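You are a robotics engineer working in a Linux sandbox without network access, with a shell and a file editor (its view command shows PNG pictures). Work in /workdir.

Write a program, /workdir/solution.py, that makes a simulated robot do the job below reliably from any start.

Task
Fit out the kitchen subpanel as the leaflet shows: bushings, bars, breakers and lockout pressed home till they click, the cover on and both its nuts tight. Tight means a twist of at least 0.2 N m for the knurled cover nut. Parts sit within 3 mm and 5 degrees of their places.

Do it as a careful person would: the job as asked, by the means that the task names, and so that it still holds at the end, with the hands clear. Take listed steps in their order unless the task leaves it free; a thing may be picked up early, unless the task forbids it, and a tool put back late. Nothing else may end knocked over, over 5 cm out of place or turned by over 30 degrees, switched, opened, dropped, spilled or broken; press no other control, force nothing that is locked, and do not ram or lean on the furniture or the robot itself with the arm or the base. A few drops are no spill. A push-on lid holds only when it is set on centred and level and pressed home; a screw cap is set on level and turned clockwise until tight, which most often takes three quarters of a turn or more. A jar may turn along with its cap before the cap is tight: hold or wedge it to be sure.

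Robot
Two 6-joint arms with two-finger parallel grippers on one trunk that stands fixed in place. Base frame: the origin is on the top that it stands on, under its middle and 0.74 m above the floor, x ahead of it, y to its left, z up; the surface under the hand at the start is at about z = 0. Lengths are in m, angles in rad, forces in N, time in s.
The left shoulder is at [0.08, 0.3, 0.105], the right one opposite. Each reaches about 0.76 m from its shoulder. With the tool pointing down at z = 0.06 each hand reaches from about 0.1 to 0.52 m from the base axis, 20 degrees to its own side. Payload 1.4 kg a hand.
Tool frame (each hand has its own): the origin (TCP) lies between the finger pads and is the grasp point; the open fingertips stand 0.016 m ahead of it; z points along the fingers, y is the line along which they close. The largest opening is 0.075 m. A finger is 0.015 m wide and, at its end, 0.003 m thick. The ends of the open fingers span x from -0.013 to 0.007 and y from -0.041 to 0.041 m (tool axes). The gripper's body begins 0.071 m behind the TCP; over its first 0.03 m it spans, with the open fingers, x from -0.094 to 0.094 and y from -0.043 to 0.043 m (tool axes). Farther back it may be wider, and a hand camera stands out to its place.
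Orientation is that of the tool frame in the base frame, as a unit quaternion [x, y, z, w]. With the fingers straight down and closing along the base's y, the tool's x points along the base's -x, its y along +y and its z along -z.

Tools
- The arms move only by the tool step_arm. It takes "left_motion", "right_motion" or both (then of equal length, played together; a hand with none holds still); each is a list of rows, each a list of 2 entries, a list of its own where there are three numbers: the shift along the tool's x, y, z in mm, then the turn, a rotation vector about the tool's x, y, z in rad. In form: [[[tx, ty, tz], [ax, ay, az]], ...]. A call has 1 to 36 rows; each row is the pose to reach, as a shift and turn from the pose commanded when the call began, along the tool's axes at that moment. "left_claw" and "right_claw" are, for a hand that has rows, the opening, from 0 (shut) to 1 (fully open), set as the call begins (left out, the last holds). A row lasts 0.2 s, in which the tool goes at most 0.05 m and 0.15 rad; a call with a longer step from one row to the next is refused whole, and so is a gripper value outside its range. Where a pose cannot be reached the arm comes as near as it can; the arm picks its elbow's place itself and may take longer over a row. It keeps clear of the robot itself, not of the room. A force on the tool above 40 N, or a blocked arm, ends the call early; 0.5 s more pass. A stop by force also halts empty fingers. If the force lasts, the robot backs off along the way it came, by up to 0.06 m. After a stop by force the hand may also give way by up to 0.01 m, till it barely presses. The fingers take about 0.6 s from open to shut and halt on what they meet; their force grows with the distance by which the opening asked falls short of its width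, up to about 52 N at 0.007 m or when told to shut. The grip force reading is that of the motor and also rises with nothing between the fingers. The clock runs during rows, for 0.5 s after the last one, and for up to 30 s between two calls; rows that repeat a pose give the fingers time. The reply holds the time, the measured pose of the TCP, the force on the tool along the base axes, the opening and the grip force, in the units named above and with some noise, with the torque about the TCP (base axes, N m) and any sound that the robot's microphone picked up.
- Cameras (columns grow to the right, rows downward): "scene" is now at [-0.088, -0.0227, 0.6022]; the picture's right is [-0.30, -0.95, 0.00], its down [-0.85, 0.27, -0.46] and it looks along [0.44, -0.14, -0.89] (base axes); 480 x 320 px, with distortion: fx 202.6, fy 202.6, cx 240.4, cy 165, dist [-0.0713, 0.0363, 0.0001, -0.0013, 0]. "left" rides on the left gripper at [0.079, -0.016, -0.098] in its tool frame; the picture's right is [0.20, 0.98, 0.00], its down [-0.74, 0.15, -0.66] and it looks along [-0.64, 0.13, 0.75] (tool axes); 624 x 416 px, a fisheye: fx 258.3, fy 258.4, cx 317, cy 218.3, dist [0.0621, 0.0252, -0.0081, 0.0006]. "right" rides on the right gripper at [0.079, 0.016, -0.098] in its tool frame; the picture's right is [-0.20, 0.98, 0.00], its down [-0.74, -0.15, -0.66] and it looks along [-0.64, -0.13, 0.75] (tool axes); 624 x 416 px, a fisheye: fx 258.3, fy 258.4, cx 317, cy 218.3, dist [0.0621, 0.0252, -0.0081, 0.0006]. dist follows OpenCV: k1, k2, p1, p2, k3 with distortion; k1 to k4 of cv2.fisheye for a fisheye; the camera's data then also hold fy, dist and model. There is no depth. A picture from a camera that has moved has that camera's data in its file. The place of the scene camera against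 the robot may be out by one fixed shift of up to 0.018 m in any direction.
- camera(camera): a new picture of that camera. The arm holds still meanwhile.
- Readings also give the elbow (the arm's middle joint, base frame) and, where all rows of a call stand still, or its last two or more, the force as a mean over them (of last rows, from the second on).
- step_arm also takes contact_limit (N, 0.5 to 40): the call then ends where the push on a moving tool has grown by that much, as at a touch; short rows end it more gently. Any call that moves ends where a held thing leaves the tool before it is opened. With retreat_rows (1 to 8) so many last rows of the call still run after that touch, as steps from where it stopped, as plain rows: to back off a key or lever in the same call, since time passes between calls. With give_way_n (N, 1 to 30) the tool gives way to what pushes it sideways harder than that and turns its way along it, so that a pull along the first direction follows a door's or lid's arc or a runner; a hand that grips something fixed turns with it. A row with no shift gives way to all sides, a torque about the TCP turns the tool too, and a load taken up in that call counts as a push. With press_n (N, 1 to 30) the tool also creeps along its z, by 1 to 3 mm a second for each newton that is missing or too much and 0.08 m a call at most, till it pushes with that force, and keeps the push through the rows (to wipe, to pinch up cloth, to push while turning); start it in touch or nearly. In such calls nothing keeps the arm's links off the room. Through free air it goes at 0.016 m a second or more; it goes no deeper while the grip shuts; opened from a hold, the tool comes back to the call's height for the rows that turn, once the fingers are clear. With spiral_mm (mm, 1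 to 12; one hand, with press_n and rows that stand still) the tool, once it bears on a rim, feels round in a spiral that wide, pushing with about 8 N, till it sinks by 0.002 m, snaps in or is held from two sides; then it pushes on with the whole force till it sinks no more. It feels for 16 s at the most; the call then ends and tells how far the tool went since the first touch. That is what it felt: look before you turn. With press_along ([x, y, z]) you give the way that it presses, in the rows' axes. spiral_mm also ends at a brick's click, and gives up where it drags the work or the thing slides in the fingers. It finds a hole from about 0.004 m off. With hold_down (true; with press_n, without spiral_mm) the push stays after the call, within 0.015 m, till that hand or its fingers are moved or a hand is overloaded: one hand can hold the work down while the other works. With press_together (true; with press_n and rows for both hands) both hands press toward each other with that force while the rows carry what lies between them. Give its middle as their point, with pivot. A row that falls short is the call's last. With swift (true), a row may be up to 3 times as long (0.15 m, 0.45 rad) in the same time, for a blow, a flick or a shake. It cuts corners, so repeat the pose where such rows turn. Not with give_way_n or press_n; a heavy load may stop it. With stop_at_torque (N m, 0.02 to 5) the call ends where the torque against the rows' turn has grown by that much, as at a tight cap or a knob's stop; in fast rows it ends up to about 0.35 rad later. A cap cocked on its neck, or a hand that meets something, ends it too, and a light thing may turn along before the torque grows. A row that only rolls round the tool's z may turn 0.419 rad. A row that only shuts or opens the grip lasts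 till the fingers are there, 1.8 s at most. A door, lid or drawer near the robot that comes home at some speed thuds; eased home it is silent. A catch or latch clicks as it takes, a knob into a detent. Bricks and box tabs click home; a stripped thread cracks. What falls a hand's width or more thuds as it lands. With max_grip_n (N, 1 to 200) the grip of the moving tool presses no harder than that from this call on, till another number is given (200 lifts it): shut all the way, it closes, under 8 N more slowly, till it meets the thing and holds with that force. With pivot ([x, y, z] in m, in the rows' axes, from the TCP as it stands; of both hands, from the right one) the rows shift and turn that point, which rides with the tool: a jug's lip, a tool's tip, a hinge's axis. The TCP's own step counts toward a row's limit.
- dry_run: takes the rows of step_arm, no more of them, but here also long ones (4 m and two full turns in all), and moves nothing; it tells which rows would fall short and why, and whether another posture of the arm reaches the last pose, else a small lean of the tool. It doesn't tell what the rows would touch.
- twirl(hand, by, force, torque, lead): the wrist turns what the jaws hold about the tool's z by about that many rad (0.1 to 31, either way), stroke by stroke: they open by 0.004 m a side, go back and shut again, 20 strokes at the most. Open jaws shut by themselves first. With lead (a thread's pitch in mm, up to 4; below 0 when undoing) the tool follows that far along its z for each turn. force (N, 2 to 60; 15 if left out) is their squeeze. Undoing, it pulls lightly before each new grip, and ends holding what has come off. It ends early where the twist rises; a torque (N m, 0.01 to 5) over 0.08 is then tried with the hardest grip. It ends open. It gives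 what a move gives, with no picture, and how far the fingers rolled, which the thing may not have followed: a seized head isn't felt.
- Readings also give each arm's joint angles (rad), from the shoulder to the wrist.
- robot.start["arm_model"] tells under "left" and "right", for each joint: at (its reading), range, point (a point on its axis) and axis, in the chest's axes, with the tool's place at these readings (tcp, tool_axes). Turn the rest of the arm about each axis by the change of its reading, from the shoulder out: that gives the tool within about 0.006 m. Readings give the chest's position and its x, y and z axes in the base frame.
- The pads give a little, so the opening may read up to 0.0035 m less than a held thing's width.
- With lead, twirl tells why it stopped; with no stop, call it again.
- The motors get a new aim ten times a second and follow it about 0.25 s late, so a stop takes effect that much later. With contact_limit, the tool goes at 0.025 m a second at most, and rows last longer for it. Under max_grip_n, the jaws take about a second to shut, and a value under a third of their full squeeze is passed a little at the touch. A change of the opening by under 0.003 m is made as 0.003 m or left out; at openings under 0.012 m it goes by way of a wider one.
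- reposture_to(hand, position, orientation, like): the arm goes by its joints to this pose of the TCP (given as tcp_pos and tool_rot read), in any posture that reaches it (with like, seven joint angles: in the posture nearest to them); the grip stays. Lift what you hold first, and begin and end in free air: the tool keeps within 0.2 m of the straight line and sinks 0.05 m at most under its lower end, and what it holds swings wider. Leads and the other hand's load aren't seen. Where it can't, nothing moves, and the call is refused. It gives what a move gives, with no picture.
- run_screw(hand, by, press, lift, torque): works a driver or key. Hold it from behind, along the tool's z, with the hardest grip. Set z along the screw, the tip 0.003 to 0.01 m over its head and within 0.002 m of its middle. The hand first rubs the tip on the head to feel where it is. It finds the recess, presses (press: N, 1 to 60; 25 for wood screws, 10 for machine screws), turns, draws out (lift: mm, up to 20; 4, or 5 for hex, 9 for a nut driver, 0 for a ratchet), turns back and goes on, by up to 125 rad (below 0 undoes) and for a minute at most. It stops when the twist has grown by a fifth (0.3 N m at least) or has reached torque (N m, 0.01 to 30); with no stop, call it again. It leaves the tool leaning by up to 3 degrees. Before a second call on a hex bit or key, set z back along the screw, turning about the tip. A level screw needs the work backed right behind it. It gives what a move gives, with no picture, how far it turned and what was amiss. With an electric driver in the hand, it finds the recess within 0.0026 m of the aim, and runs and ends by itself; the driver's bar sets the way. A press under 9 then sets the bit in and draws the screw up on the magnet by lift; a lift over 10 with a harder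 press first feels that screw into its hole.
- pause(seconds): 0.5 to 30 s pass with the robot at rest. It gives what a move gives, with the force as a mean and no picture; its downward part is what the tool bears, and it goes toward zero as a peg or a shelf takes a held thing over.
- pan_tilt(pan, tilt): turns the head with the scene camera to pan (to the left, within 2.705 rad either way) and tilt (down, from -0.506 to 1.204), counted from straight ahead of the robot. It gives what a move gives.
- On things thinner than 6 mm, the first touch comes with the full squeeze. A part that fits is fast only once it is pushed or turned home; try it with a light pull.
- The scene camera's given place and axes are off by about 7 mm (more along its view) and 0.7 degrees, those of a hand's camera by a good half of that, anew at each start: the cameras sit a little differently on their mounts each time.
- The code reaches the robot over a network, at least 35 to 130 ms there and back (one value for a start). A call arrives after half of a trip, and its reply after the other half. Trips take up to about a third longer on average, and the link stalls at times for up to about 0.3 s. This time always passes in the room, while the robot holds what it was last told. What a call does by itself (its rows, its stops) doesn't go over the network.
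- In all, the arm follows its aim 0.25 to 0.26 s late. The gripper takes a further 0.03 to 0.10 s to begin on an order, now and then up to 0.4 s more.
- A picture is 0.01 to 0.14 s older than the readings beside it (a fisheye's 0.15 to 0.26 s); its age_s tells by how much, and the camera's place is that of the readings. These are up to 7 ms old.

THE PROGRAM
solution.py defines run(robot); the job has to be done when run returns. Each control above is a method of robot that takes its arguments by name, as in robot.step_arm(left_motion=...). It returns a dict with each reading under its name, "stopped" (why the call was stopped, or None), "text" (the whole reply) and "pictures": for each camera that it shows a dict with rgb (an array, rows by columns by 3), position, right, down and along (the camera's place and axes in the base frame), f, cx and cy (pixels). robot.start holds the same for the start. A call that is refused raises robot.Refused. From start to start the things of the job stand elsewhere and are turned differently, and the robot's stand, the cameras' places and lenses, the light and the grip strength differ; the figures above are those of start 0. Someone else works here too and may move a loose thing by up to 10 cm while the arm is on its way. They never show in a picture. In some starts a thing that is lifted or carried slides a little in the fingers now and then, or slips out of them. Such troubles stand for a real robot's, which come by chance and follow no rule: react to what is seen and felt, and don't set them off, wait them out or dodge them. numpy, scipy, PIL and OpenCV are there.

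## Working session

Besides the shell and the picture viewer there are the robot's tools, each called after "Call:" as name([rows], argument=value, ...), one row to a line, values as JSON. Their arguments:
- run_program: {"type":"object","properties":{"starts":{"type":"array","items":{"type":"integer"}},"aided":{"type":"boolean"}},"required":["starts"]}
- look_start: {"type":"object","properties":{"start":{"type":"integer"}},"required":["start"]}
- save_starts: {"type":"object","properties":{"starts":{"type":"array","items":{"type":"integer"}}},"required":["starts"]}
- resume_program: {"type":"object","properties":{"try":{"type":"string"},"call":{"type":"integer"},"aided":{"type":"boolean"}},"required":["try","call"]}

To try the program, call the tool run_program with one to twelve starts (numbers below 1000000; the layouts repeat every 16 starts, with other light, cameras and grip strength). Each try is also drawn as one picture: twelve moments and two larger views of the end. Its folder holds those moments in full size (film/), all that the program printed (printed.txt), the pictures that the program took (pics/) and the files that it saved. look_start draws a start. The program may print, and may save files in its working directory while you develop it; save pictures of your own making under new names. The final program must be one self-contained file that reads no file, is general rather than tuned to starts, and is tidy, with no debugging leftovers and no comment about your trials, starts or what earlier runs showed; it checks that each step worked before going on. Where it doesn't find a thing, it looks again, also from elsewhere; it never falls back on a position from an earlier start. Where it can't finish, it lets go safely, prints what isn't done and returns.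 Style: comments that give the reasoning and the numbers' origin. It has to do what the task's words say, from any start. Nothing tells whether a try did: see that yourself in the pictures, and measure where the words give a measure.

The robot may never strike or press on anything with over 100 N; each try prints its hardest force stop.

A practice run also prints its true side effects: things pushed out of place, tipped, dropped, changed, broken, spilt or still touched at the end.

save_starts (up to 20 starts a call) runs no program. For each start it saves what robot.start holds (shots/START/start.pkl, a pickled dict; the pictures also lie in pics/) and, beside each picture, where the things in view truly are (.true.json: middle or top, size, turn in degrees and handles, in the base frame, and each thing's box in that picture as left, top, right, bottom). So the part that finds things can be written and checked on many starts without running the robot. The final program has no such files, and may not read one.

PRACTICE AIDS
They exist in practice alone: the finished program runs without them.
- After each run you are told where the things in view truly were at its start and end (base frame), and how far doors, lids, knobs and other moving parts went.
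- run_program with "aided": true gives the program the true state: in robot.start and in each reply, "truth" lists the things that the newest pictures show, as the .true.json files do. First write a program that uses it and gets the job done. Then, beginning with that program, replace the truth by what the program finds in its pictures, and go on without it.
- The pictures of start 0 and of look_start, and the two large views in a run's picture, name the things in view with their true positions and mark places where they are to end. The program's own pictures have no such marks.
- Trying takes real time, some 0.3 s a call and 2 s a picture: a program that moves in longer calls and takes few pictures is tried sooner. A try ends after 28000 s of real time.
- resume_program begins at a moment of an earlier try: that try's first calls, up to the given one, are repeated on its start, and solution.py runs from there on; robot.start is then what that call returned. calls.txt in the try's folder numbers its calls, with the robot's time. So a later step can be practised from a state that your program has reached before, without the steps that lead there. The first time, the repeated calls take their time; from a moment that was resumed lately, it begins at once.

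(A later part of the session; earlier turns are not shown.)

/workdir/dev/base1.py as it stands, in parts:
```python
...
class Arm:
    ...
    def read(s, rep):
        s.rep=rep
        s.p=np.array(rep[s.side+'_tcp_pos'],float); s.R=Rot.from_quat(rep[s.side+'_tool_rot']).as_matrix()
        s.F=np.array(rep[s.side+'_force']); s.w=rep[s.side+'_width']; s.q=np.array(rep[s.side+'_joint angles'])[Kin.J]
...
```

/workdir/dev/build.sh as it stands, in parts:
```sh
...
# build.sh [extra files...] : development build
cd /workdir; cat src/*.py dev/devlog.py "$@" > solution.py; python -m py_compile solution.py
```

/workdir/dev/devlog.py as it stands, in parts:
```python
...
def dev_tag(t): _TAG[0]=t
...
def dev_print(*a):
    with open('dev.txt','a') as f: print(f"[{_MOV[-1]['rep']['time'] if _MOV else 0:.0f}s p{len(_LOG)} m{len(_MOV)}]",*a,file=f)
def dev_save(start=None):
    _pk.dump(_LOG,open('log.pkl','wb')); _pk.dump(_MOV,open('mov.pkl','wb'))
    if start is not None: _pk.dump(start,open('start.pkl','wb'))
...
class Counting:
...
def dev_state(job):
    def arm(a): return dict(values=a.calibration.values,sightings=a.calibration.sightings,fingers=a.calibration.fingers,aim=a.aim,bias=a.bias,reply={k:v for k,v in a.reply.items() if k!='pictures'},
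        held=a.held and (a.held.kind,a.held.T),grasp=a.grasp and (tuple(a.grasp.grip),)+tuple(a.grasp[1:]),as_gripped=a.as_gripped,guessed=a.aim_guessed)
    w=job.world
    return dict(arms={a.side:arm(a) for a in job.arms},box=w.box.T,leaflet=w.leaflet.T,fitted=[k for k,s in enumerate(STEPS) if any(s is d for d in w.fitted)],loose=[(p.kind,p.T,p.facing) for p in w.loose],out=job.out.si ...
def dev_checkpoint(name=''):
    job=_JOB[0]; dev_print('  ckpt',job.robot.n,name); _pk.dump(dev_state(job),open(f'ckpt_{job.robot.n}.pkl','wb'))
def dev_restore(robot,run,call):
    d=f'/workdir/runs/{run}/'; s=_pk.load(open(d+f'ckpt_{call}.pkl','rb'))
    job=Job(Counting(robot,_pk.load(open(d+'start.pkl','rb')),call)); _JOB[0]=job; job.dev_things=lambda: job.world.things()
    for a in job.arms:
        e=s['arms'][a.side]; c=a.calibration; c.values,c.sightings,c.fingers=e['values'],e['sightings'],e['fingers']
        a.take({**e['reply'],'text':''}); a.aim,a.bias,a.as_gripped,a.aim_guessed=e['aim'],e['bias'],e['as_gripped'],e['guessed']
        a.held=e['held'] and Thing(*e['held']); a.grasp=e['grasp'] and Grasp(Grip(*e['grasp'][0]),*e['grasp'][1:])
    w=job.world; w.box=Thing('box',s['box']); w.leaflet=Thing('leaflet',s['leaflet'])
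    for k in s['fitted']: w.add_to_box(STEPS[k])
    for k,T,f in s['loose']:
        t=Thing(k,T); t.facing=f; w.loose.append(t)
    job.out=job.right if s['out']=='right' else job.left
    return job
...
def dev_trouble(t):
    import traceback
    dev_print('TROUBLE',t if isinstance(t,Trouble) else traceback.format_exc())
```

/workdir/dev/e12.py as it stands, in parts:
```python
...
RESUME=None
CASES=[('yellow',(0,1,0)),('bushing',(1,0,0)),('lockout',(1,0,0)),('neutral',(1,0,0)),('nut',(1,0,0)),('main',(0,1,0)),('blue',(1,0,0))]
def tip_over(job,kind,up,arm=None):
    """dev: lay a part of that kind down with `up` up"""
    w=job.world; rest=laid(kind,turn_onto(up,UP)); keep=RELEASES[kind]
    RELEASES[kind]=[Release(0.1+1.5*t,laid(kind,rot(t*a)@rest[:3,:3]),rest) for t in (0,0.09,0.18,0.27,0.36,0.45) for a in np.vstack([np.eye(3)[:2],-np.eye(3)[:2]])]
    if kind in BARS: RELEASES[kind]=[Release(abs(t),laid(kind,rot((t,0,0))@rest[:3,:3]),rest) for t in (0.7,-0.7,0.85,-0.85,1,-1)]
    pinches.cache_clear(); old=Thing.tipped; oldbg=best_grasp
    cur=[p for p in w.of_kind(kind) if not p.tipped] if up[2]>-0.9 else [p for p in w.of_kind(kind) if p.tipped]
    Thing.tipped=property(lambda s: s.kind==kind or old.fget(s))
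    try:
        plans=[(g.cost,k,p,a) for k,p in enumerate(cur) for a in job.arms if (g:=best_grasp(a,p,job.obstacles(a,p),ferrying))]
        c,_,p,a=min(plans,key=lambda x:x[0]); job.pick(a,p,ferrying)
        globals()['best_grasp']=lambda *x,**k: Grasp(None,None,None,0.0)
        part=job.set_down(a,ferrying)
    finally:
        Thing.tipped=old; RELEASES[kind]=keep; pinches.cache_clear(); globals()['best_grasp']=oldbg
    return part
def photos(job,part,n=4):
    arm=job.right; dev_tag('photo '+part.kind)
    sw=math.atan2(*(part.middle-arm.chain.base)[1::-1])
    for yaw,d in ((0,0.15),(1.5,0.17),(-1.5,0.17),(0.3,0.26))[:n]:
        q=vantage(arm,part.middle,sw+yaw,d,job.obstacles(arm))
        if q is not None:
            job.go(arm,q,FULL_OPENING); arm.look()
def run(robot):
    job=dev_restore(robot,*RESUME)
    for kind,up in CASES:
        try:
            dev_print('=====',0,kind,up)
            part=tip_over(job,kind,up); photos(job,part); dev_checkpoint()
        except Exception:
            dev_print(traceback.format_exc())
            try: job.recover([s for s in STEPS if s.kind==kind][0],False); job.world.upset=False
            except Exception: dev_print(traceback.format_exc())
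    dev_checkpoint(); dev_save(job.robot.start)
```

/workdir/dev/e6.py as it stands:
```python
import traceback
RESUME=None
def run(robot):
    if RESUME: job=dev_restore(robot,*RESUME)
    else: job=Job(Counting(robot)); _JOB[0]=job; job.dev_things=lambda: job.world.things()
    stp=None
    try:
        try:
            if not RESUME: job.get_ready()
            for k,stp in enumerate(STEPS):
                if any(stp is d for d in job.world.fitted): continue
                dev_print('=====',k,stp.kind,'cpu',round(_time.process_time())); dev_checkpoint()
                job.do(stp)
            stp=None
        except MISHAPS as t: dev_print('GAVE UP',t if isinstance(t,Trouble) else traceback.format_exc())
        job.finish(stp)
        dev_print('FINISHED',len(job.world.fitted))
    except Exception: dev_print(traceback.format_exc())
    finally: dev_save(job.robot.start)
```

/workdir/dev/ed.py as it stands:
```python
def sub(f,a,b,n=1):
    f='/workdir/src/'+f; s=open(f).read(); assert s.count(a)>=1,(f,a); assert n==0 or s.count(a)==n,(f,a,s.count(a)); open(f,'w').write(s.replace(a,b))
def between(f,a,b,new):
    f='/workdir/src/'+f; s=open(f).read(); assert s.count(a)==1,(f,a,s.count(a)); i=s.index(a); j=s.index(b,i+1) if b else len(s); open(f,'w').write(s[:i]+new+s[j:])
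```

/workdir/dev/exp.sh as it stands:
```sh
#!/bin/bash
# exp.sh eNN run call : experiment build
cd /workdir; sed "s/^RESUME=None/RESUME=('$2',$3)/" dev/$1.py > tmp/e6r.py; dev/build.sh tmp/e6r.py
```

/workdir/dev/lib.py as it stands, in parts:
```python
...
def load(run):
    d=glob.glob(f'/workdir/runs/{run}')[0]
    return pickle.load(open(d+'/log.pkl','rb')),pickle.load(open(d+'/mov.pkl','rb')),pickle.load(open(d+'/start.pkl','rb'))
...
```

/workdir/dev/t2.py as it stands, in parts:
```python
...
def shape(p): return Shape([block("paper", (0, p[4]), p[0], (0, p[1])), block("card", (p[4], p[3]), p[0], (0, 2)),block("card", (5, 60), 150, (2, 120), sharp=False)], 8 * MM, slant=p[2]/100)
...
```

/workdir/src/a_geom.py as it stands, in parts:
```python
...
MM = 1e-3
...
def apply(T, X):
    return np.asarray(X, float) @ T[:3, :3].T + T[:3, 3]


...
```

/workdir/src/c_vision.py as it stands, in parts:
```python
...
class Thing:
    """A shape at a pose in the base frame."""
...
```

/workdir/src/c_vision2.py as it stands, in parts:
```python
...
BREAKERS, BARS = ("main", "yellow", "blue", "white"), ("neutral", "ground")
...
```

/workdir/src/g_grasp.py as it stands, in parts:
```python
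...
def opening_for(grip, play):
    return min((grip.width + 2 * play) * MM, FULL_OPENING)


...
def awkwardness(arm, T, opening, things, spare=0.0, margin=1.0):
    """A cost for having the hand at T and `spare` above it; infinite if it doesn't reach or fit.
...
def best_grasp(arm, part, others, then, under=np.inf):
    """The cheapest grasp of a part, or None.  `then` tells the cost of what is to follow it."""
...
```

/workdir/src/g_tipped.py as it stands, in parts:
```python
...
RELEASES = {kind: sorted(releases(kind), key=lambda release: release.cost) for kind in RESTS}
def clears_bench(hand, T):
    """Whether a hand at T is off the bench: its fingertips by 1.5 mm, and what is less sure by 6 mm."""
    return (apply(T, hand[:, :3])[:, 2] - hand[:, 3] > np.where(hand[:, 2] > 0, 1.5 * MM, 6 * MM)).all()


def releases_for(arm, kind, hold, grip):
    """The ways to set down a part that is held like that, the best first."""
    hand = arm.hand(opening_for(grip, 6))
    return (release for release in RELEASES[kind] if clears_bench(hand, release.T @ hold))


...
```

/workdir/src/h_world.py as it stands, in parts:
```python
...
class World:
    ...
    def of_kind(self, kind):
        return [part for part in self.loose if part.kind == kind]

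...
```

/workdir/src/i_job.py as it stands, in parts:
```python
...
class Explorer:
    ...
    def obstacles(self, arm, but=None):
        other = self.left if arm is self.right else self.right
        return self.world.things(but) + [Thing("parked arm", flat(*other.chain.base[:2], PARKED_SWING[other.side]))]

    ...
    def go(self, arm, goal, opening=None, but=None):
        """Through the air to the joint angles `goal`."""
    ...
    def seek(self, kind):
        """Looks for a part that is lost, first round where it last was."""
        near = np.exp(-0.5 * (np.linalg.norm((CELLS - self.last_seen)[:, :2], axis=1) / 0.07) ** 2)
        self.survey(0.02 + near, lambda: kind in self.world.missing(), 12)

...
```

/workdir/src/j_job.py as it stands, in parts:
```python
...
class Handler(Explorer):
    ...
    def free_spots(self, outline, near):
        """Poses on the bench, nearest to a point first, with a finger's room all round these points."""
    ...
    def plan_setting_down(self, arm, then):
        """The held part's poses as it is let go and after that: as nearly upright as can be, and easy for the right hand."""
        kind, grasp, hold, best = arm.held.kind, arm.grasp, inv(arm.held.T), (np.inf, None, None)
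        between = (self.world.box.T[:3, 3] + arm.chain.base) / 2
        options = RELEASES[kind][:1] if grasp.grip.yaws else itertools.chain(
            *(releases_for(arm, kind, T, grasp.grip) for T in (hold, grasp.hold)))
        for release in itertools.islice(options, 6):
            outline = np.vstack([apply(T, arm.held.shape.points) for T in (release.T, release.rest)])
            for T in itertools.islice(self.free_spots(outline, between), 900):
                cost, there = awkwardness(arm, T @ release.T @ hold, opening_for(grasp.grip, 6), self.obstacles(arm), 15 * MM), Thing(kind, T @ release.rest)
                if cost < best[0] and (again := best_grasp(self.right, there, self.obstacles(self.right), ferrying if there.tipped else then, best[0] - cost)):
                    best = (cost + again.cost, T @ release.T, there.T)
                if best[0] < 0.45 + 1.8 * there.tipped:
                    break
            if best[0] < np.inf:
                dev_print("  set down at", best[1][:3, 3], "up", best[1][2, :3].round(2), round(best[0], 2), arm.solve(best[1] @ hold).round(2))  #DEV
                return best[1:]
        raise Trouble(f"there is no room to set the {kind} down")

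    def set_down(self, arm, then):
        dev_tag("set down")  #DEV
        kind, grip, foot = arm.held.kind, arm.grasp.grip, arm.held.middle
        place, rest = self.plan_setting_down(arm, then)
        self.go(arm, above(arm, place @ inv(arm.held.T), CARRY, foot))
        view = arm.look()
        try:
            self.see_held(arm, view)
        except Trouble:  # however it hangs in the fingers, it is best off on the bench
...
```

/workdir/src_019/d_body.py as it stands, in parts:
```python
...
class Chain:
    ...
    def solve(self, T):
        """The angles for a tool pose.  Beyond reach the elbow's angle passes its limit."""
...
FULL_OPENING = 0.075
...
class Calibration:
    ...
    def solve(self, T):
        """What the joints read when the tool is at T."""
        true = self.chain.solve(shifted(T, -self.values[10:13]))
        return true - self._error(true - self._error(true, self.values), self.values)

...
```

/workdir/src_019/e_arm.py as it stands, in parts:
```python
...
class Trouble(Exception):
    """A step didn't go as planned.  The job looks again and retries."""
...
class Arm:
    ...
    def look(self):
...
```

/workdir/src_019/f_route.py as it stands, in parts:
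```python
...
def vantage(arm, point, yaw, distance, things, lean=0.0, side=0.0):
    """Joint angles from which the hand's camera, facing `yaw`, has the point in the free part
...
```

```bash
cd /workdir; python dev/sum.py 022_start33 0 400 | grep -v "box 0\| see \|ckpt" | cut -c1-170; python - <<'E'
import pickle
log=pickle.load(open('/workdir/runs/022_start33/log.pkl','rb')); print([(i,e['name']) for i,e in enumerate(log) if 'photo' in e['name'] or 'set' in e['name']])
E
```

```text
## 022_start33
[0s p0 m0] ===== 0 yellow (0, 1, 0)
[97s p1 m1] pick right yellow 46 [ 1.3 -2.4 2.2 0. 0. -0.7] z 3.6 cost 2.03 lean 0.7 0.0 play 6.0 0
[104s p1 m8] at grasp [-0.7 0. 0.4] [-1.3 0.7 1.5]
[105s p1 m9] gripped 45.5 46.0 [ 0.2 -0.8 -0.3] [-0.7 0.4 0.5]
[105s p2 m9] hold 0.64 181 [ 0.2 -0.3 1. -0.2 -0.4 -0.8]
[107s p2 m10] set down at [ 0.16 -0.067 0.012] up [-0. 0.98 0.18] 0.57 [ 0.32 2.19 -2.7 0.72 0.69 -2. ]
[122s p3 m12] held 1005 0.61 [ 0. -0.2 0.3] 0.62 [ 0. -0.1 0.5] 45.5
[124s p3 m13] note right None ["right OOR: row 3 (row 3: the arm would meet the robot's body; short by 0.004 m and 0.0 rad)"]
[125s p3 m14] Traceback (most recent call last):
 File "solution.py", line 2482, in run
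 part=tip_over(job,kind,up); photos(job,part); dev_checkpoint()
 File "solution.py", line 2466, in tip_over
 part=job.set_down(a,ferrying)
 File "solution.py", line 2025, in set_down
 arm.free_move(climb(arm, T, CARRY, 12 * MM, foot))
 ~~~~~~~~~~~~~^^^^^^^^^^^^^^^^^^^^^^^^^^^^^^^^^^^^^
 File "solution.py", line 1142, in free_move
 raise Trouble(f"the {self.side} arm was stopped: {stopped}")
<run_path>.Trouble: the right arm was stopped: out of reach
[127s p4 m15] set down at [ 0.18 -0.16 0. ] up [0. 0. 1.] 0.24 [ 1.29 1.79 -2.1 0.07 -0.63 -1.9 ]
[127s p4 m15] Traceback (most recent call last):
 File "solution.py", line 2482, in run
 part=tip_over(job,kind,up); photos(job,part); dev_checkpoint()
 File "solution.py", line 2466, in tip_over
 part=job.set_down(a,ferrying)
 File "solution.py", line 2025, in set_down
 arm.free_move(climb(arm, T, CARRY, 12 * MM, foot))
 ~~~~~~~~~~~~~^^^^^^^^^^^^^^^^^^^^^^^^^^^^^^^^^^^^^
 File "solution.py", line 1142, in free_move
 raise Trouble(f"the {self.side} arm was stopped: {stopped}")
<run_path>.Trouble: the right arm was stopped: out of reach
During handling of the above exception, another exception occurred:
Traceback (most recent call last):
 File "solution.py", line 2485, in run
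 try: job.recover([s for s in STEPS if s.kind==kind][0],False); job.world.upset=False
 ~~~~~~~~~~~^^^^^^^^^^^^^^^^^^^^^^^^^^^^^^^^^^^^^^^^^^^^^
 File "solution.py", line 2347, in recover
 self.set_down(arm, self.cost_of_fitting(step))
 ~~~~~~~~~~~~~^^^^^^^^^^^^^^^^^^^^^^^^^^^^^^^^^
 File "solution.py", line 2014, in set_down
 self.go(arm, above(arm, place @ inv(arm.held.T), CARRY, foot))
 ~~~~~~~^^^^^^^^^^^^^^^^^^^^^^^^^^^^^^^^^^^^^^^^^^^^^^^^^^^^^^^
 File "solution.py", line 1692, in go
 raise Trouble(f"no clear way for the {arm.side} arm")
<run_path>.Trouble: no clear way for the right arm
[127s p4 m15] ===== 0 bushing (1, 0, 0)
[140s p5 m16] Traceback (most recent call last):
 File "solution.py", line 2482, in run
 part=tip_over(job,kind,up); photos(job,part); dev_checkpoint()
 File "solution.py", line 2464, in tip_over
 c,_,p,a=min(plans,key=lambda x:x[0]); job.pick(a,p,ferrying)
 ~~~~~~~~^^^^^^^^^^^^^^
 File "solution.py", line 1926, in pick
 grasp, height = self.hover(arm, part, then)
 ~~~~~~~~~~^^^^^^^^^^^^^^^^^
 File "solution.py", line 1868, in hover
 if not self.locate(arm, part):
 ~~~~~~~~~~~^^^^^^^^^^^
 File "solution.py", line 1838, in locate
 raise Trouble(f"the {part.kind} isn't where it was")
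<run_path>.Trouble: the bushing isn't where it was
[144s p6 m17] set down at [ 0.18 -0.16 0. ] up [0. 0. 1.] 0.21 [ 1.29 1.79 -2.1 0.07 -0.63 -1.9 ]
[144s p6 m17] Traceback (most recent call last):
 File "solution.py", line 2482, in run
 part=tip_over(job,kind,up); photos(job,part); dev_checkpoint()
 File "solution.py", line 2464, in tip_over
 c,_,p,a=min(plans,key=lambda x:x[0]); job.pick(a,p,ferrying)
 ~~~~~~~~^^^^^^^^^^^^^^
 File "solution.py", line 1926, in pick
 grasp, height = self.hover(arm, part, then)
 ~~~~~~~~~~^^^^^^^^^^^^^^^^^
 File "solution.py", line 1868, in hover
 if not self.locate(arm, part):
 ~~~~~~~~~~~^^^^^^^^^^^
 File "solution.py", line 1838, in locate
 raise Trouble(f"the {part.kind} isn't where it was")
<run_path>.Trouble: the bushing isn't where it was
During handling of the above exception, another exception occurred:
Traceback (most recent call last):
 File "solution.py", line 2485, in run
 try: job.recover([s for s in STEPS if s.kind==kind][0],False); job.world.upset=False
 ~~~~~~~~~~~^^^^^^^^^^^^^^^^^^^^^^^^^^^^^^^^^^^^^^^^^^^^^
 File "solution.py", line 2347, in recover
 self.set_down(arm, self.cost_of_fitting(step))
 ~~~~~~~~~~~~~^^^^^^^^^^^^^^^^^^^^^^^^^^^^^^^^^
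 File "solution.py", line 2014, in set_down
 self.go(arm, above(arm, place @ inv(arm.held.T), CARRY, foot))
 ~~~~~~~^^^^^^^^^^^^^^^^^^^^^^^^^^^^^^^^^^^^^^^^^^^^^^^^^^^^^^^
 File "solution.py", line 1692, in go
 raise Trouble(f"no clear way for the {arm.side} arm")
<run_path>.Trouble: no clear way for the right arm
[144s p6 m17] ===== 0 lockout (1, 0, 0)
[144s p6 m17] Traceback (most recent call last):
 File "solution.py", line 2482, in run
 part=tip_over(job,kind,up); photos(job,part); dev_checkpoint()
 File "solution.py", line 2464, in tip_over
 c,_,p,a=min(plans,key=lambda x:x[0]); job.pick(a,p,ferrying)
 ~~~^^^^^^^^^^^^^^^^^^^^^^^^^
ValueError: min() iterable argument is empty
[146s p7 m18] set down at [ 0.18 -0.16 0. ] up [0. 0. 1.] 0.44 [ 1.28 2.12 -2.29 0.37 -0.63 -1.22]
[154s p8 m19] held 1005 0.63 [-0. -0. -0.1] 0.63 [-0.1 0. 0.1] 45.5
[162s p8 m23] down [ 3.5 1.6 0.1 0.2 -1. 0.7] [ 0. -1.1 3.9]
[166s p9 m25] ===== 0 neutral (1, 0, 0)
[166s p9 m25] Traceback (most recent call last):
 File "solution.py", line 2482, in run
 part=tip_over(job,kind,up); photos(job,part); dev_checkpoint()
 File "solution.py", line 2464, in tip_over
 c,_,p,a=min(plans,key=lambda x:x[0]); job.pick(a,p,ferrying)
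 ~~~^^^^^^^^^^^^^^^^^^^^^^^^^
ValueError: min() iterable argument is empty
[169s p11 m27] ===== 0 nut (1, 0, 0)
[180s p12 m29] pick left nut 93 [ 3.9 -1.6 -0.3 0. 0. 0. ] z -5.9 cost 2.29 lean 0.7 2.88 play 6.0 0
[183s p13 m30] pick left nut 25 [ 0.4 -1.7 -0.3 0. 0. 0. ] z -6.2 cost 2.29 lean 0.7 2.88 play 6.0 0
[193s p13 m38] bench 0.2 [-5.4 1.9 0.5]
[195s p13 m41] at grasp [ 0.2 0.5 -0.5] [ 3.8 -1.1 0.3]
[197s p13 m42] gripped 24.8 25.0 [-0.6 0.3 -1.1] [ 3.2 -0.6 0.1]
[197s p14 m42] hold 0.54 38 [-1. -0.1 -0.6 0. 0.1 -0. ]
[199s p14 m43] set down at [0.157 0.014 0.012] up [0.96 0. 0.27] 0.19 [-0.7 1.53 -2.21 0.74 -0.6 1.79]
[206s p15 m44] held 246 0.50 [ 0.2 -0.3 1.1] 0.51 [ 0.2 -0.3 0.8] 24.8
[215s p15 m48] down [-3.6 0.8 -3.8 0.1 -1.6 0.2] [ 0.8 0.4 -2.9]
[230s p17 m52] Traceback (most recent call last):
 File "solution.py", line 2482, in run
 part=tip_over(job,kind,up); photos(job,part); dev_checkpoint()
 ~~~~~~^^^^^^^^^^
 File "solution.py", line 2476, in photos
 job.go(arm,q,FULL_OPENING); arm.look()
 ~~~~~~^^^^^^^^^^^^^^^^^^^^
 File "solution.py", line 1692, in go
 raise Trouble(f"no clear way for the {arm.side} arm")
<run_path>.Trouble: no clear way for the right arm
[237s p19 m54] ===== 0 main (0, 1, 0)
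[250s p20 m55] pick right main 72 [-3.4 -1.3 4.8 -0. 0. -0.5] z -1.0 cost 1.96 lean 0.0 0.0 play 6.0 0
[252s p21 m56] pick right main 57 [-0. -0.2 0.4 -0. -0. -0.1] z -0.6 cost 1.96 lean 0.0 0.0 play 6.0 0
[259s p21 m63] at grasp [ 0.6 -0. -0.1] [2.7 0.1 0.4]
[260s p21 m64] gripped 52.8 52.6 [ 0.5 0.4 -0.4] [ 2.9 -1.7 2.5]
[260s p22 m64] hold 0.78 195 [-0.6 -0. -0.4 0.2 -0. -0.3]
[262s p22 m65] set down at [ 0.186 -0.475 0.024] up [-0. 0.9 0.43] 0.37 [-2.02 1.88 -2.64 0.86 1.15 -0.17]
[270s p23 m66] held 2469 0.77 [-0.1 0.2 -0.1] 0.77 [-0.1 0.2 -0.1] 52.8
[275s p23 m68] note right None ["right OOR: row 8 (row 8: the arm would meet the robot's body; short by 0.0 m and 0.0 rad)"]
[276s p23 m69] down [ 0.8 21.8 6.9 3.3 -0.4 -0.9] [ 1. 1.6 -1.2]
[282s p28 m74] note right None ["right OOR: row 3 (row 3: the arm would meet the robot's body; short by 0.007 m and 0.0 rad)"]
[283s p28 m75] Traceback (most recent call last):
 File "solution.py", line 2482, in run
 part=tip_over(job,kind,up); photos(job,part); dev_checkpoint()
 File "solution.py", line 2466, in tip_over
 part=job.set_down(a,ferrying)
 File "solution.py", line 2037, in set_down
 arm.line(shifted(arm.T, -np.sign(T[2, 1]) * unit(T[:3, 1] * (1, 1, 0)) * 25 * MM), pace=0.15)
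 ~~~~~~~~^^^^^^^^^^^^^^^^^^^^^^^^^^^^^^^^^^^^^^^^^^^^^^^^^^^^^^^^^^^^^^^^^^^^^^^^^^^^^^^^^^^^^
 File "solution.py", line 1151, in line
 self.free_move(self.rows_to(T, pace), opening, rest)
 ~~~~~~~~~~~~~~^^^^^^^^^^^^^^^^^^^^^^^^^^^^^^^^^^^^^^
 File "solution.py", line 1142, in free_move
 raise Trouble(f"the {self.side} arm was stopped: {stopped}")
<run_path>.Trouble: the right arm was stopped: out of reach
[286s p30 m77] new bushing [ 0.302 -0.492 0.008] 13 up [ 0.89 -0. 0.45] -1.0
[286s p30 m77] new bushing [ 0.15 -0.538 -0. ] 0 up [-0. 0. 1.] -0.1
[286s p30 m77] new bushing [ 0.325 -0.438 0.003] 100 up [ 0.89 -0. 0.45] -5.5
[286s p30 m77] new main [ 0.193 -0.482 0. ] -102 up [-0. -0. 1.] 0.0
[286s p30 m77] ===== 0 blue (1, 0, 0)
[304s p31 m78] pick right blue 66 [-0.2 2.9 6.6 -0. -0. 0.3] z 0.9 cost 1.8 lean 0.4 0.0 play 6.0 0
[308s p32 m79] pick right blue 51 [0.1 0.4 0.5 0. 0. 0.3] z 1.4 cost 1.8 lean 0.4 0.0 play 6.0 0
[314s p32 m83] at grasp [ 0. 0.1 -0. ] [-6. 1.4 0.1]
[315s p32 m84] gripped 24.8 24.8 [-0.2 -0.4 -0. ] [ 4.1 -0.6 0.5]
[315s p33 m84] hold 0.74 127 [-0.2 -0.4 -0.5 -0.2 0.9 0.1]
[317s p33 m85] set down at [ 0.129 -0.104 0.037] up [0.98 0. 0.18] 0.46 [ 2.13 2. -2.4 0.29 -0.97 -1.64]
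[327s p34 m86] held 1084 0.80 [-0.1 0.3 0.3] 0.80 [-0.1 0.3 0.2] 24.8
[335s p34 m89] down [ 4.3 0.4 -2. 0.2 -1.8 0.5] [ 0.5 0.2 -1. ]
[339s p35 m91] Traceback (most recent call last):
 File "solution.py", line 2482, in run
 part=tip_over(job,kind,up); photos(job,part); dev_checkpoint()
 ~~~~~~^^^^^^^^^^
 File "solution.py", line 2476, in photos
 job.go(arm,q,FULL_OPENING); arm.look()
 ~~~~~~^^^^^^^^^^^^^^^^^^^^
 File "solution.py", line 1692, in go
 raise Trouble(f"no clear way for the {arm.side} arm")
<run_path>.Trouble: no clear way for the right arm
[(2, 'set down'), (7, 'set down'), (8, 'set down'), (14, 'set down'), (15, 'set down'), (16, 'photo nut'), (22, 'set down'), (23, 'set down'), (24, 'set down'), (25, 'set down'), (26, 'set down'), (27, 'set down'), (33, 'set down'), (34, 'set down')]
```

```bash
cd /workdir/dev; python - <<'E'
from ed import *
between('j_job.py','        for release in itertools.islice(options, 6):','    def set_down','''        for release in itertools.islice(options, 6):
            outline, tried = np.vstack([apply(T, arm.held.shape.points) for T in (release.T, release.rest)]), 0
            for T in self.free_spots(outline, between):
                hand, there = T @ release.T @ hold, Thing(kind, T @ release.rest)
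                folded = max(0, -1.8 - arm.solve(hand)[2])  # with the elbow bent much more, the wrist meets the arm's base
                cost = folded + awkwardness(arm, hand, opening_for(grasp.grip, 6), self.obstacles(arm), 15 * MM) if folded < 0.4 else np.inf
                if cost < best[0] and (again := best_grasp(self.right, there, self.obstacles(self.right), ferrying if there.tipped else then, best[0] - cost)):
                    best = (cost + again.cost, T @ release.T, there.T)
                tried += best[0] < np.inf
                if best[0] < 0.45 + 1.8 * there.tipped or tried > 900:
                    break
            if best[0] < np.inf:
                dev_print("  set down at", best[1][:3, 3], "up", best[1][2, :3].round(2), round(best[0], 2), arm.solve(best[1] @ hold).round(2))  #DEV
                return best[1:]
        raise Trouble(f"there is no room to set the {kind} down")

''')
sub('g_tipped.py','''    return (release for release in RELEASES[kind] if clears_bench(hand, release.T @ hold))''','''    return (release for release in RELEASES[kind] if (kind in BARS or abs(release.T[2] @ hold[:, 1]) < 0.15)
            and clears_bench(hand, release.T @ hold))''')
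E
cd /workdir; python - <<'E'
s=open('dev/e12.py').read()
i=s.index('def photos'); s=s[:i]+'''def photos(job,part,n=4):
    dev_tag('photo '+part.kind); arm=job.out
    sw=math.atan2(*(part.middle-arm.chain.base)[1::-1])
    for yaw,d in ((0,0.15),(1.5,0.17),(-1.5,0.17),(0.3,0.26))[:n]:
        q=vantage(arm,part.middle,sw+yaw,d,job.obstacles(arm))
        try: job.go(arm,q,FULL_OPENING); arm.look()
        except Trouble as t: dev_trouble(t)
def run(robot):
    job=dev_restore(robot,*RESUME)
    for kind,up in CASES:
        try:
            dev_print('=====',0,kind,up)
            part=tip_over(job,kind,up); photos(job,part); dev_checkpoint()
        except Exception as t:
            dev_trouble(t)
            if job.out.held: break
    dev_checkpoint(); dev_save(job.robot.start)
'''
s=s.replace("    Thing.tipped=property","    if not cur: w.loose.sort(key=lambda p:0); job.seek(kind); cur=w.of_kind(kind)\n    Thing.tipped=property")
s=s.replace("        c,_,p,a=min","        if not plans: raise Trouble('no plan')\n        c,_,p,a=min")
s=s.replace("('neutral',(1,0,0))","('ground',(1,0,0))")
open('dev/e12.py','w').write(s)
s=open('dev/devlog.py').read()
s=s.replace("else traceback.format_exc())","else ' | '.join(l.strip() for l in traceback.format_exc().split('\\n')[-8:] if '^^' not in l))")
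s=s.replace("loose=[(p.kind,p.T,p.facing) for p in w.loose]","loose=[(p.kind,p.T,p.facing) for p in w.loose],upset=w.upset")
s=s.replace("    job.out=job.right if","    w.upset=s.get('upset',False)\n    job.out=job.right if")
open('dev/devlog.py','w').write(s)
E
dev/exp.sh e12 019_start33 43
```

```text
(no output)
```

Call:
resume_program(try="019_start33", call=43)

```text
start 33: the program ran to its end; ended at 407 s after 148 calls; force stops 0; side effects: none; picture: runs/023_start33/film.png
truly, at the start (base frame, m): subpanel cover middle [0.309, 0.168, 0.015], turned -99.0 degrees; cable bushing middle [0.132, -0.349, 0.011], turned -78.0 degrees; cable bushing middle [0.258, -0.471, 0.011], turned -60.0 degrees; cable bushing middle [0.174, -0.457, 0.011], turned -54.0 degrees; cable bushing middle [0.147, -0.527, 0.011], turned -93.0 degrees; white neutral bar middle [0.551, 0.0, 0.011], turned -91.0 degrees; green ground bar middle [0.516, 0.121, 0.011], turned -68.0 degrees; wide main breaker middle [0.429, -0.396, 0.034], turned -102.0 degrees; yellow topped breaker middle [0.31, -0.532, 0.034], turned -92.0 degrees; blue topped breaker middle [0.32, -0.402, 0.034], turned -79.0 degrees; white topped breaker middle [0.428, -0.597, 0.034], turned -86.0 degrees; yellow topped breaker middle [0.437, -0.485, 0.034], turned -92.0 degrees; yellow topped breaker middle [0.331, -0.624, 0.034], turned -77.0 degrees; blue topped breaker middle [0.344, -0.474, 0.034], turned -97.0 degrees; knurled cover nut middle [0.591, 0.021, 0.007], turned -58.0 degrees; knurled cover nut middle [0.58, 0.113, 0.007], turned -110.0 degrees
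truly, at the end (base frame, m): subpanel cover middle [0.309, 0.168, 0.015], turned -99.0 degrees; cable bushing middle [0.132, -0.349, 0.011], turned -78.0 degrees; cable bushing middle [0.258, -0.471, 0.011], turned -60.0 degrees; cable bushing middle [0.174, -0.457, 0.011], turned -54.0 degrees; cable bushing middle [0.17, -0.08, 0.013], turned -50.0 degrees; white neutral bar middle [0.551, 0.0, 0.011], turned -91.0 degrees; green ground bar middle [0.516, 0.121, 0.011], turned -68.0 degrees; wide main breaker middle [0.074, -0.478, 0.027], turned -149.0 degrees; yellow topped breaker middle [0.31, -0.532, 0.034], turned -92.0 degrees; blue topped breaker middle [0.094, -0.041, 0.038], turned 59.0 degrees; white topped breaker middle [0.428, -0.597, 0.034], turned -86.0 degrees; yellow topped breaker middle [0.437, -0.485, 0.034], turned -92.0 degrees; yellow topped breaker middle [0.049, -0.123, 0.013], turned 30.0 degrees; blue topped breaker middle [0.344, -0.474, 0.034], turned -97.0 degrees; knurled cover nut middle [0.591, 0.021, 0.007], turned -58.0 degrees; knurled cover nut middle [0.161, 0.029, 0.012], turned -59.0 degrees
```

```bash
cd /workdir; python dev/sum.py 023_start33 0 900 | grep -v "box 0\| see \|at grasp\|  hold" | cut -c1-170; python - <<'E'
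import pickle
log=pickle.load(open('/workdir/runs/023_start33/log.pkl','rb')); print([(i,e['name']) for i,e in enumerate(log) if 'photo' in e['name'] or 'set' in e['name']])
E
```

```text
## 023_start33
[0s p0 m0] ===== 0 yellow (0, 1, 0)
[97s p1 m1] pick right yellow 46 [ 1.2 -2.4 2. 0. 0. -0.6] z 3.5 cost 2.03 lean 0.7 0.0 play 6.0 0
[105s p1 m8] gripped 45.5 46.0 [-0.3 -0.4 -0.4] [ 3.4 -2. -0.5]
[105s p2 m8] hold 0.62 173 [-0.1 -0.2 0.5 -0.2 -0.5 -0.8]
[106s p2 m9] set down at [ 0.031 -0.136 0.012] up [-0. 0.98 0.18] 0.05 [ 1.07 1.09 -1.75 -0. 0.37 -0.45]
[118s p3 m11] held 1001 0.56 [ 0.1 -0.2 0.1] 0.56 [ 0.1 -0.2 0.2] 45.5
[125s p3 m14] down [ 1.3 6.6 -4.7 1.7 -0.2 0.3] [ 0.2 -0.6 -0.9]
[129s p4 m16] TROUBLE no clear way for the right arm
[146s p6 m19] TROUBLE no clear way for the right arm
[146s p6 m19] ckpt 68
[146s p6 m19] ===== 0 bushing (1, 0, 0)
[158s p7 m20] pick right bushing 88 [ 1.8 4. 4.9 -6.6 -11.2 -60.6] z 0.9 cost 2.0 lean 0.6 1.83 play 6.0 0
[162s p8 m21] pick right bushing 83 [ 0.9 -1.6 2.6 -1. -3.4 -4.1] z 3.1 cost 1.66 lean 0.72 0.0 play 6.0 0
[164s p9 m22] pick right bushing 34 [ 0.6 -0. -1.7 1.3 -0.7 4.5] z 1.5 cost 1.66 lean 0.72 0.0 play 6.0 0
[172s p9 m27] bench 4.7 [ 0.1 -0.7 1.5]
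[175s p9 m30] gripped 28.1 30.0 [ 0. -0.1 0.3] [0.8 0.2 0.8]
[175s p10 m30] hold 1.0 30 [-1.6 0.1 1.6 0. 0. 0. ]
[177s p10 m31] set down at [ 0.191 -0.08 0.015] up [1. 0. 0.] 0.84 [ 1.52 1.64 -2.19 0.57 -0.82 -1.49]
[190s p11 m32] held 472 0.56 [-0.5 0.8 -1.5] 0.59 [-0.3 -0.5 -7.4] 28.1
[196s p11 m35] down [ 4.5 -1.1 1.9 0.3 -0.1 0.3] [-0.5 -1.1 1.4]
[219s p16 m41] ckpt 100
[219s p16 m41] ===== 0 lockout (1, 0, 0)
[219s p16 m41] TROUBLE no plan
[219s p16 m41] ===== 0 ground (1, 0, 0)
[219s p16 m41] TROUBLE no plan
[219s p16 m41] ===== 0 nut (1, 0, 0)
[230s p17 m43] pick left nut 93 [ 4.6 -0.5 -0.8 0. 0. 0. ] z -6.3 cost 2.29 lean 0.7 2.88 play 6.0 0
[232s p18 m44] pick left nut 25 [ 0.3 -0.7 0. 0. 0. 0. ] z -6.3 cost 2.29 lean 0.7 2.88 play 6.0 0
[242s p18 m51] bench 0.2 [-6.8 2.2 -1.2]
[245s p18 m54] gripped 24.8 25.0 [ 0.7 -0.6 1.5] [-1.1 0.5 0.4]
[245s p19 m54] hold 0.58 41 [-1.3 0.1 -1. 0. 0. -0. ]
[247s p19 m55] set down at [0.154 0.017 0.012] up [0.96 0. 0.27] 0.3 [-0.71 1.2 -1.79 0.32 -0.57 1.18]
[254s p20 m56] held 260 0.49 [ 0.3 -0.5 1.3] 0.52 [ 0.2 -0.4 0.9] 24.8
[262s p20 m60] down [-0.7 0.3 -3.2 0.2 -1.4 -0.4] [ 0.8 0.1 -2. ]
[266s p21 m62] TROUBLE no clear way for the left arm
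[269s p22 m63] TROUBLE no clear way for the left arm
[269s p22 m63] TROUBLE no clear way for the left arm
[269s p22 m63] ckpt 128
[269s p22 m63] ===== 0 main (0, 1, 0)
[276s p23 m64] survey left [-0.45 0.92 -0.68 0.11 0.01 0.04] missing ['main']
[278s p24 m65] survey left [-0.21 0.9 -0.66 0.1 0.01 0.04] missing ['main']
[282s p25 m66] survey left [-0.18 0.78 -0.42 -0.01 -0. 0.81] missing ['main']
[284s p26 m67] survey left [-0.24 1.54 -1.42 -0.08 -0. 0.07] missing ['main']
[288s p27 m68] survey left [-1.16 1.81 -1.69 0.13 -0.01 0.81] missing ['main']
[290s p28 m69] survey left [-0.94 1.21 -1.03 -0.03 -0. 0.04] missing ['main']
[297s p29 m71] survey right [-0.84 1.2 -1.04 0.01 0.02 -0.07] missing ['main']
[300s p30 m72] new main [ 0.438 -0.399 -0.004] -10 up [-0. 0. 1.] -4.4
[300s p30 m72] survey right [-0.81 1.56 -1.46 -0.04 0.02 -0.1 ] missing []
[309s p31 m73] pick right main 52 [-3.4 -5.2 5.5 -0. 0. -2.1] z 1.1 cost 1.99 lean 0.8 0.0 play 6.0 0
[315s p31 m77] gripped 45.5 46.0 [-0.3 -0.4 0.4] [3.7 1.8 2.3]
[315s p32 m77] hold 0.78 93 [-1. -0.4 0.1 0.1 -0.2 -0.4]
[317s p32 m78] set down at [ 0.109 -0.463 0.026] up [-0. 1. 0.] 0.05 [-2.03 1.1 -1.74 -0.07 0.43 -0.46]
[327s p33 m79] held 1300 0.42 [-0.4 -0. 0.7] 0.43 [-0.3 -0.1 0.5] 45.5
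[333s p33 m82] down [-0.1 5.7 1.4 0. 0.4 0.4] [-0.3 -0.1 -0.4]
[351s p37 m87] TROUBLE no clear way for the right arm
[351s p37 m87] ckpt 167
[351s p37 m87] ===== 0 blue (1, 0, 0)
[361s p38 m88] pick right blue 58 [-1.7 -0.7 -1.3 0. -0. -2.4] z 1.0 cost 1.84 lean 0.3 0.0 play 6.0 0
[363s p39 m89] pick right blue 51 [-0.6 -0.5 0.3 0. -0. -0.5] z 1.4 cost 1.84 lean 0.3 0.0 play 6.0 0
[368s p39 m92] gripped 24.8 24.8 [0. 0.3 0.1] [-3.4 0.7 0.3]
[368s p40 m92] hold 0.71 151 [-1.2 -0. -0.3 -0.4 0.9 0. ]
[369s p40 m93] set down at [ 0.071 -0.024 0.037] up [0.98 0. 0.18] 0.69 [ 0.86 1.45 -1.96 0.14 1.11 1.95]
[378s p41 m94] held 1174 0.72 [-0.5 2.1 -1.9] 0.84 [-0.4 1.8 -2.6] 24.8
[378s p41 m94] SLID 3.0 [-0.4 1.8 -2.6]
[386s p41 m98] down [ 4.6 -1.1 -1.6 -0.6 -1.5 0. ] [ 4. 1.1 -0.5]
[390s p42 m100] TROUBLE no clear way for the right arm
[407s p45 m103] ckpt 191
[407s p45 m103] ckpt 191
[(2, 'set down'), (3, 'set down'), (4, 'photo yellow'), (5, 'photo yellow'), (10, 'set down'), (11, 'set down'), (12, 'photo bushing'), (13, 'photo bushing'), (14, 'photo bushing'), (15, 'photo bushing'), (19, 'set down'), (20, 'set down'), (21, 'photo nut'), (32, 'set down'), (33, 'set down'), (34, 'photo main'), (35, 'photo main'), (36, 'photo main'), (40, 'set down'), (41, 'set down'), (42, 'photo blue'), (43, 'photo blue'), (44, 'photo blue')]
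```

```bash
cd /workdir && ls && wc -l src/*.py && ls dev && ls runs | tail -20 && cat dev/build.sh dev/res.sh dev/exp.sh
```

```text
__pycache__
dev
pics
runs
shots
solution.py
src
src_013
src_019
start0
tmp
   162 src/a_geom.py
   199 src/b_shapes.py
   209 src/c_vision.py
   224 src/c_vision2.py
   208 src/d_body.py
   205 src/e_arm.py
   115 src/f_route.py
   131 src/g_grasp.py
    86 src/g_tipped.py
   114 src/h_world.py
   137 src/i_job.py
   606 src/j_job.py
  2396 total
ba.py
ba2.py
base0.py
base1.py
build.sh
cam.py
devlog.py
e1.py
e10.py
e11.py
e12.py
e2.py
e3.py
e4.py
e5.py
e6.py
e7.py
e8.py
e9.py
ed.py
exp.sh
fitfinger.py
fitgeo.py
fitgeo2.py
geo.py
kin.py
lib.py
low.py
mkck.py
mklay.py
mkset.py
mkset2.py
mv.py
res.sh
sfm.py
shapes_dev.py
show.py
sum.py
sum.sh
t1.py
t10.py
t11.py
t12.py
t13.py
t14.py
t15.py
t16.py
t17.py
t18.py
t19.py
t2.py
t20.py
t21.py
t22.py
t23.py
t24.py
t25.py
t26.py
t3.py
t30.py
t31.py
t32.py
t33.py
t34.py
t35.py
t36.py
t37.py
t38.py
t39.py
t4.py
t40.py
t41.py
t42.py
t43.py
t44.py
t45.py
t46.py
t47.py
t5.py
t50.py
t6.py
t7.py
t8.py
t9.py
tile.py
010_start9
011_start7
012_start7
013_start14
013_start4
013_start5
014_start21
015_start21
016_start21
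017_start30
017_start31
018_start31
019_start33
019_start34
019_start36
019_start47
020_start36
021_start36
022_start33
023_start33
#!/bin/bash
# build.sh [extra files...] : development build
cd /workdir; cat src/*.py dev/devlog.py "$@" > solution.py; python -m py_compile solution.py
#!/bin/bash
# res.sh [run call] : development build, resuming from a checkpoint if given
cd /workdir; if [ -n "$1" ]; then sed "s/^RESUME=None/RESUME=('$1',$2)/" dev/e6.py > tmp/e6r.py; else cp dev/e6.py tmp/e6r.py; fi; dev/build.sh tmp/e6r.py
#!/bin/bash
# exp.sh eNN run call : experiment build
cd /workdir; sed "s/^RESUME=None/RESUME=('$2',$3)/" dev/$1.py > tmp/e6r.py; dev/build.sh tmp/e6r.py
```

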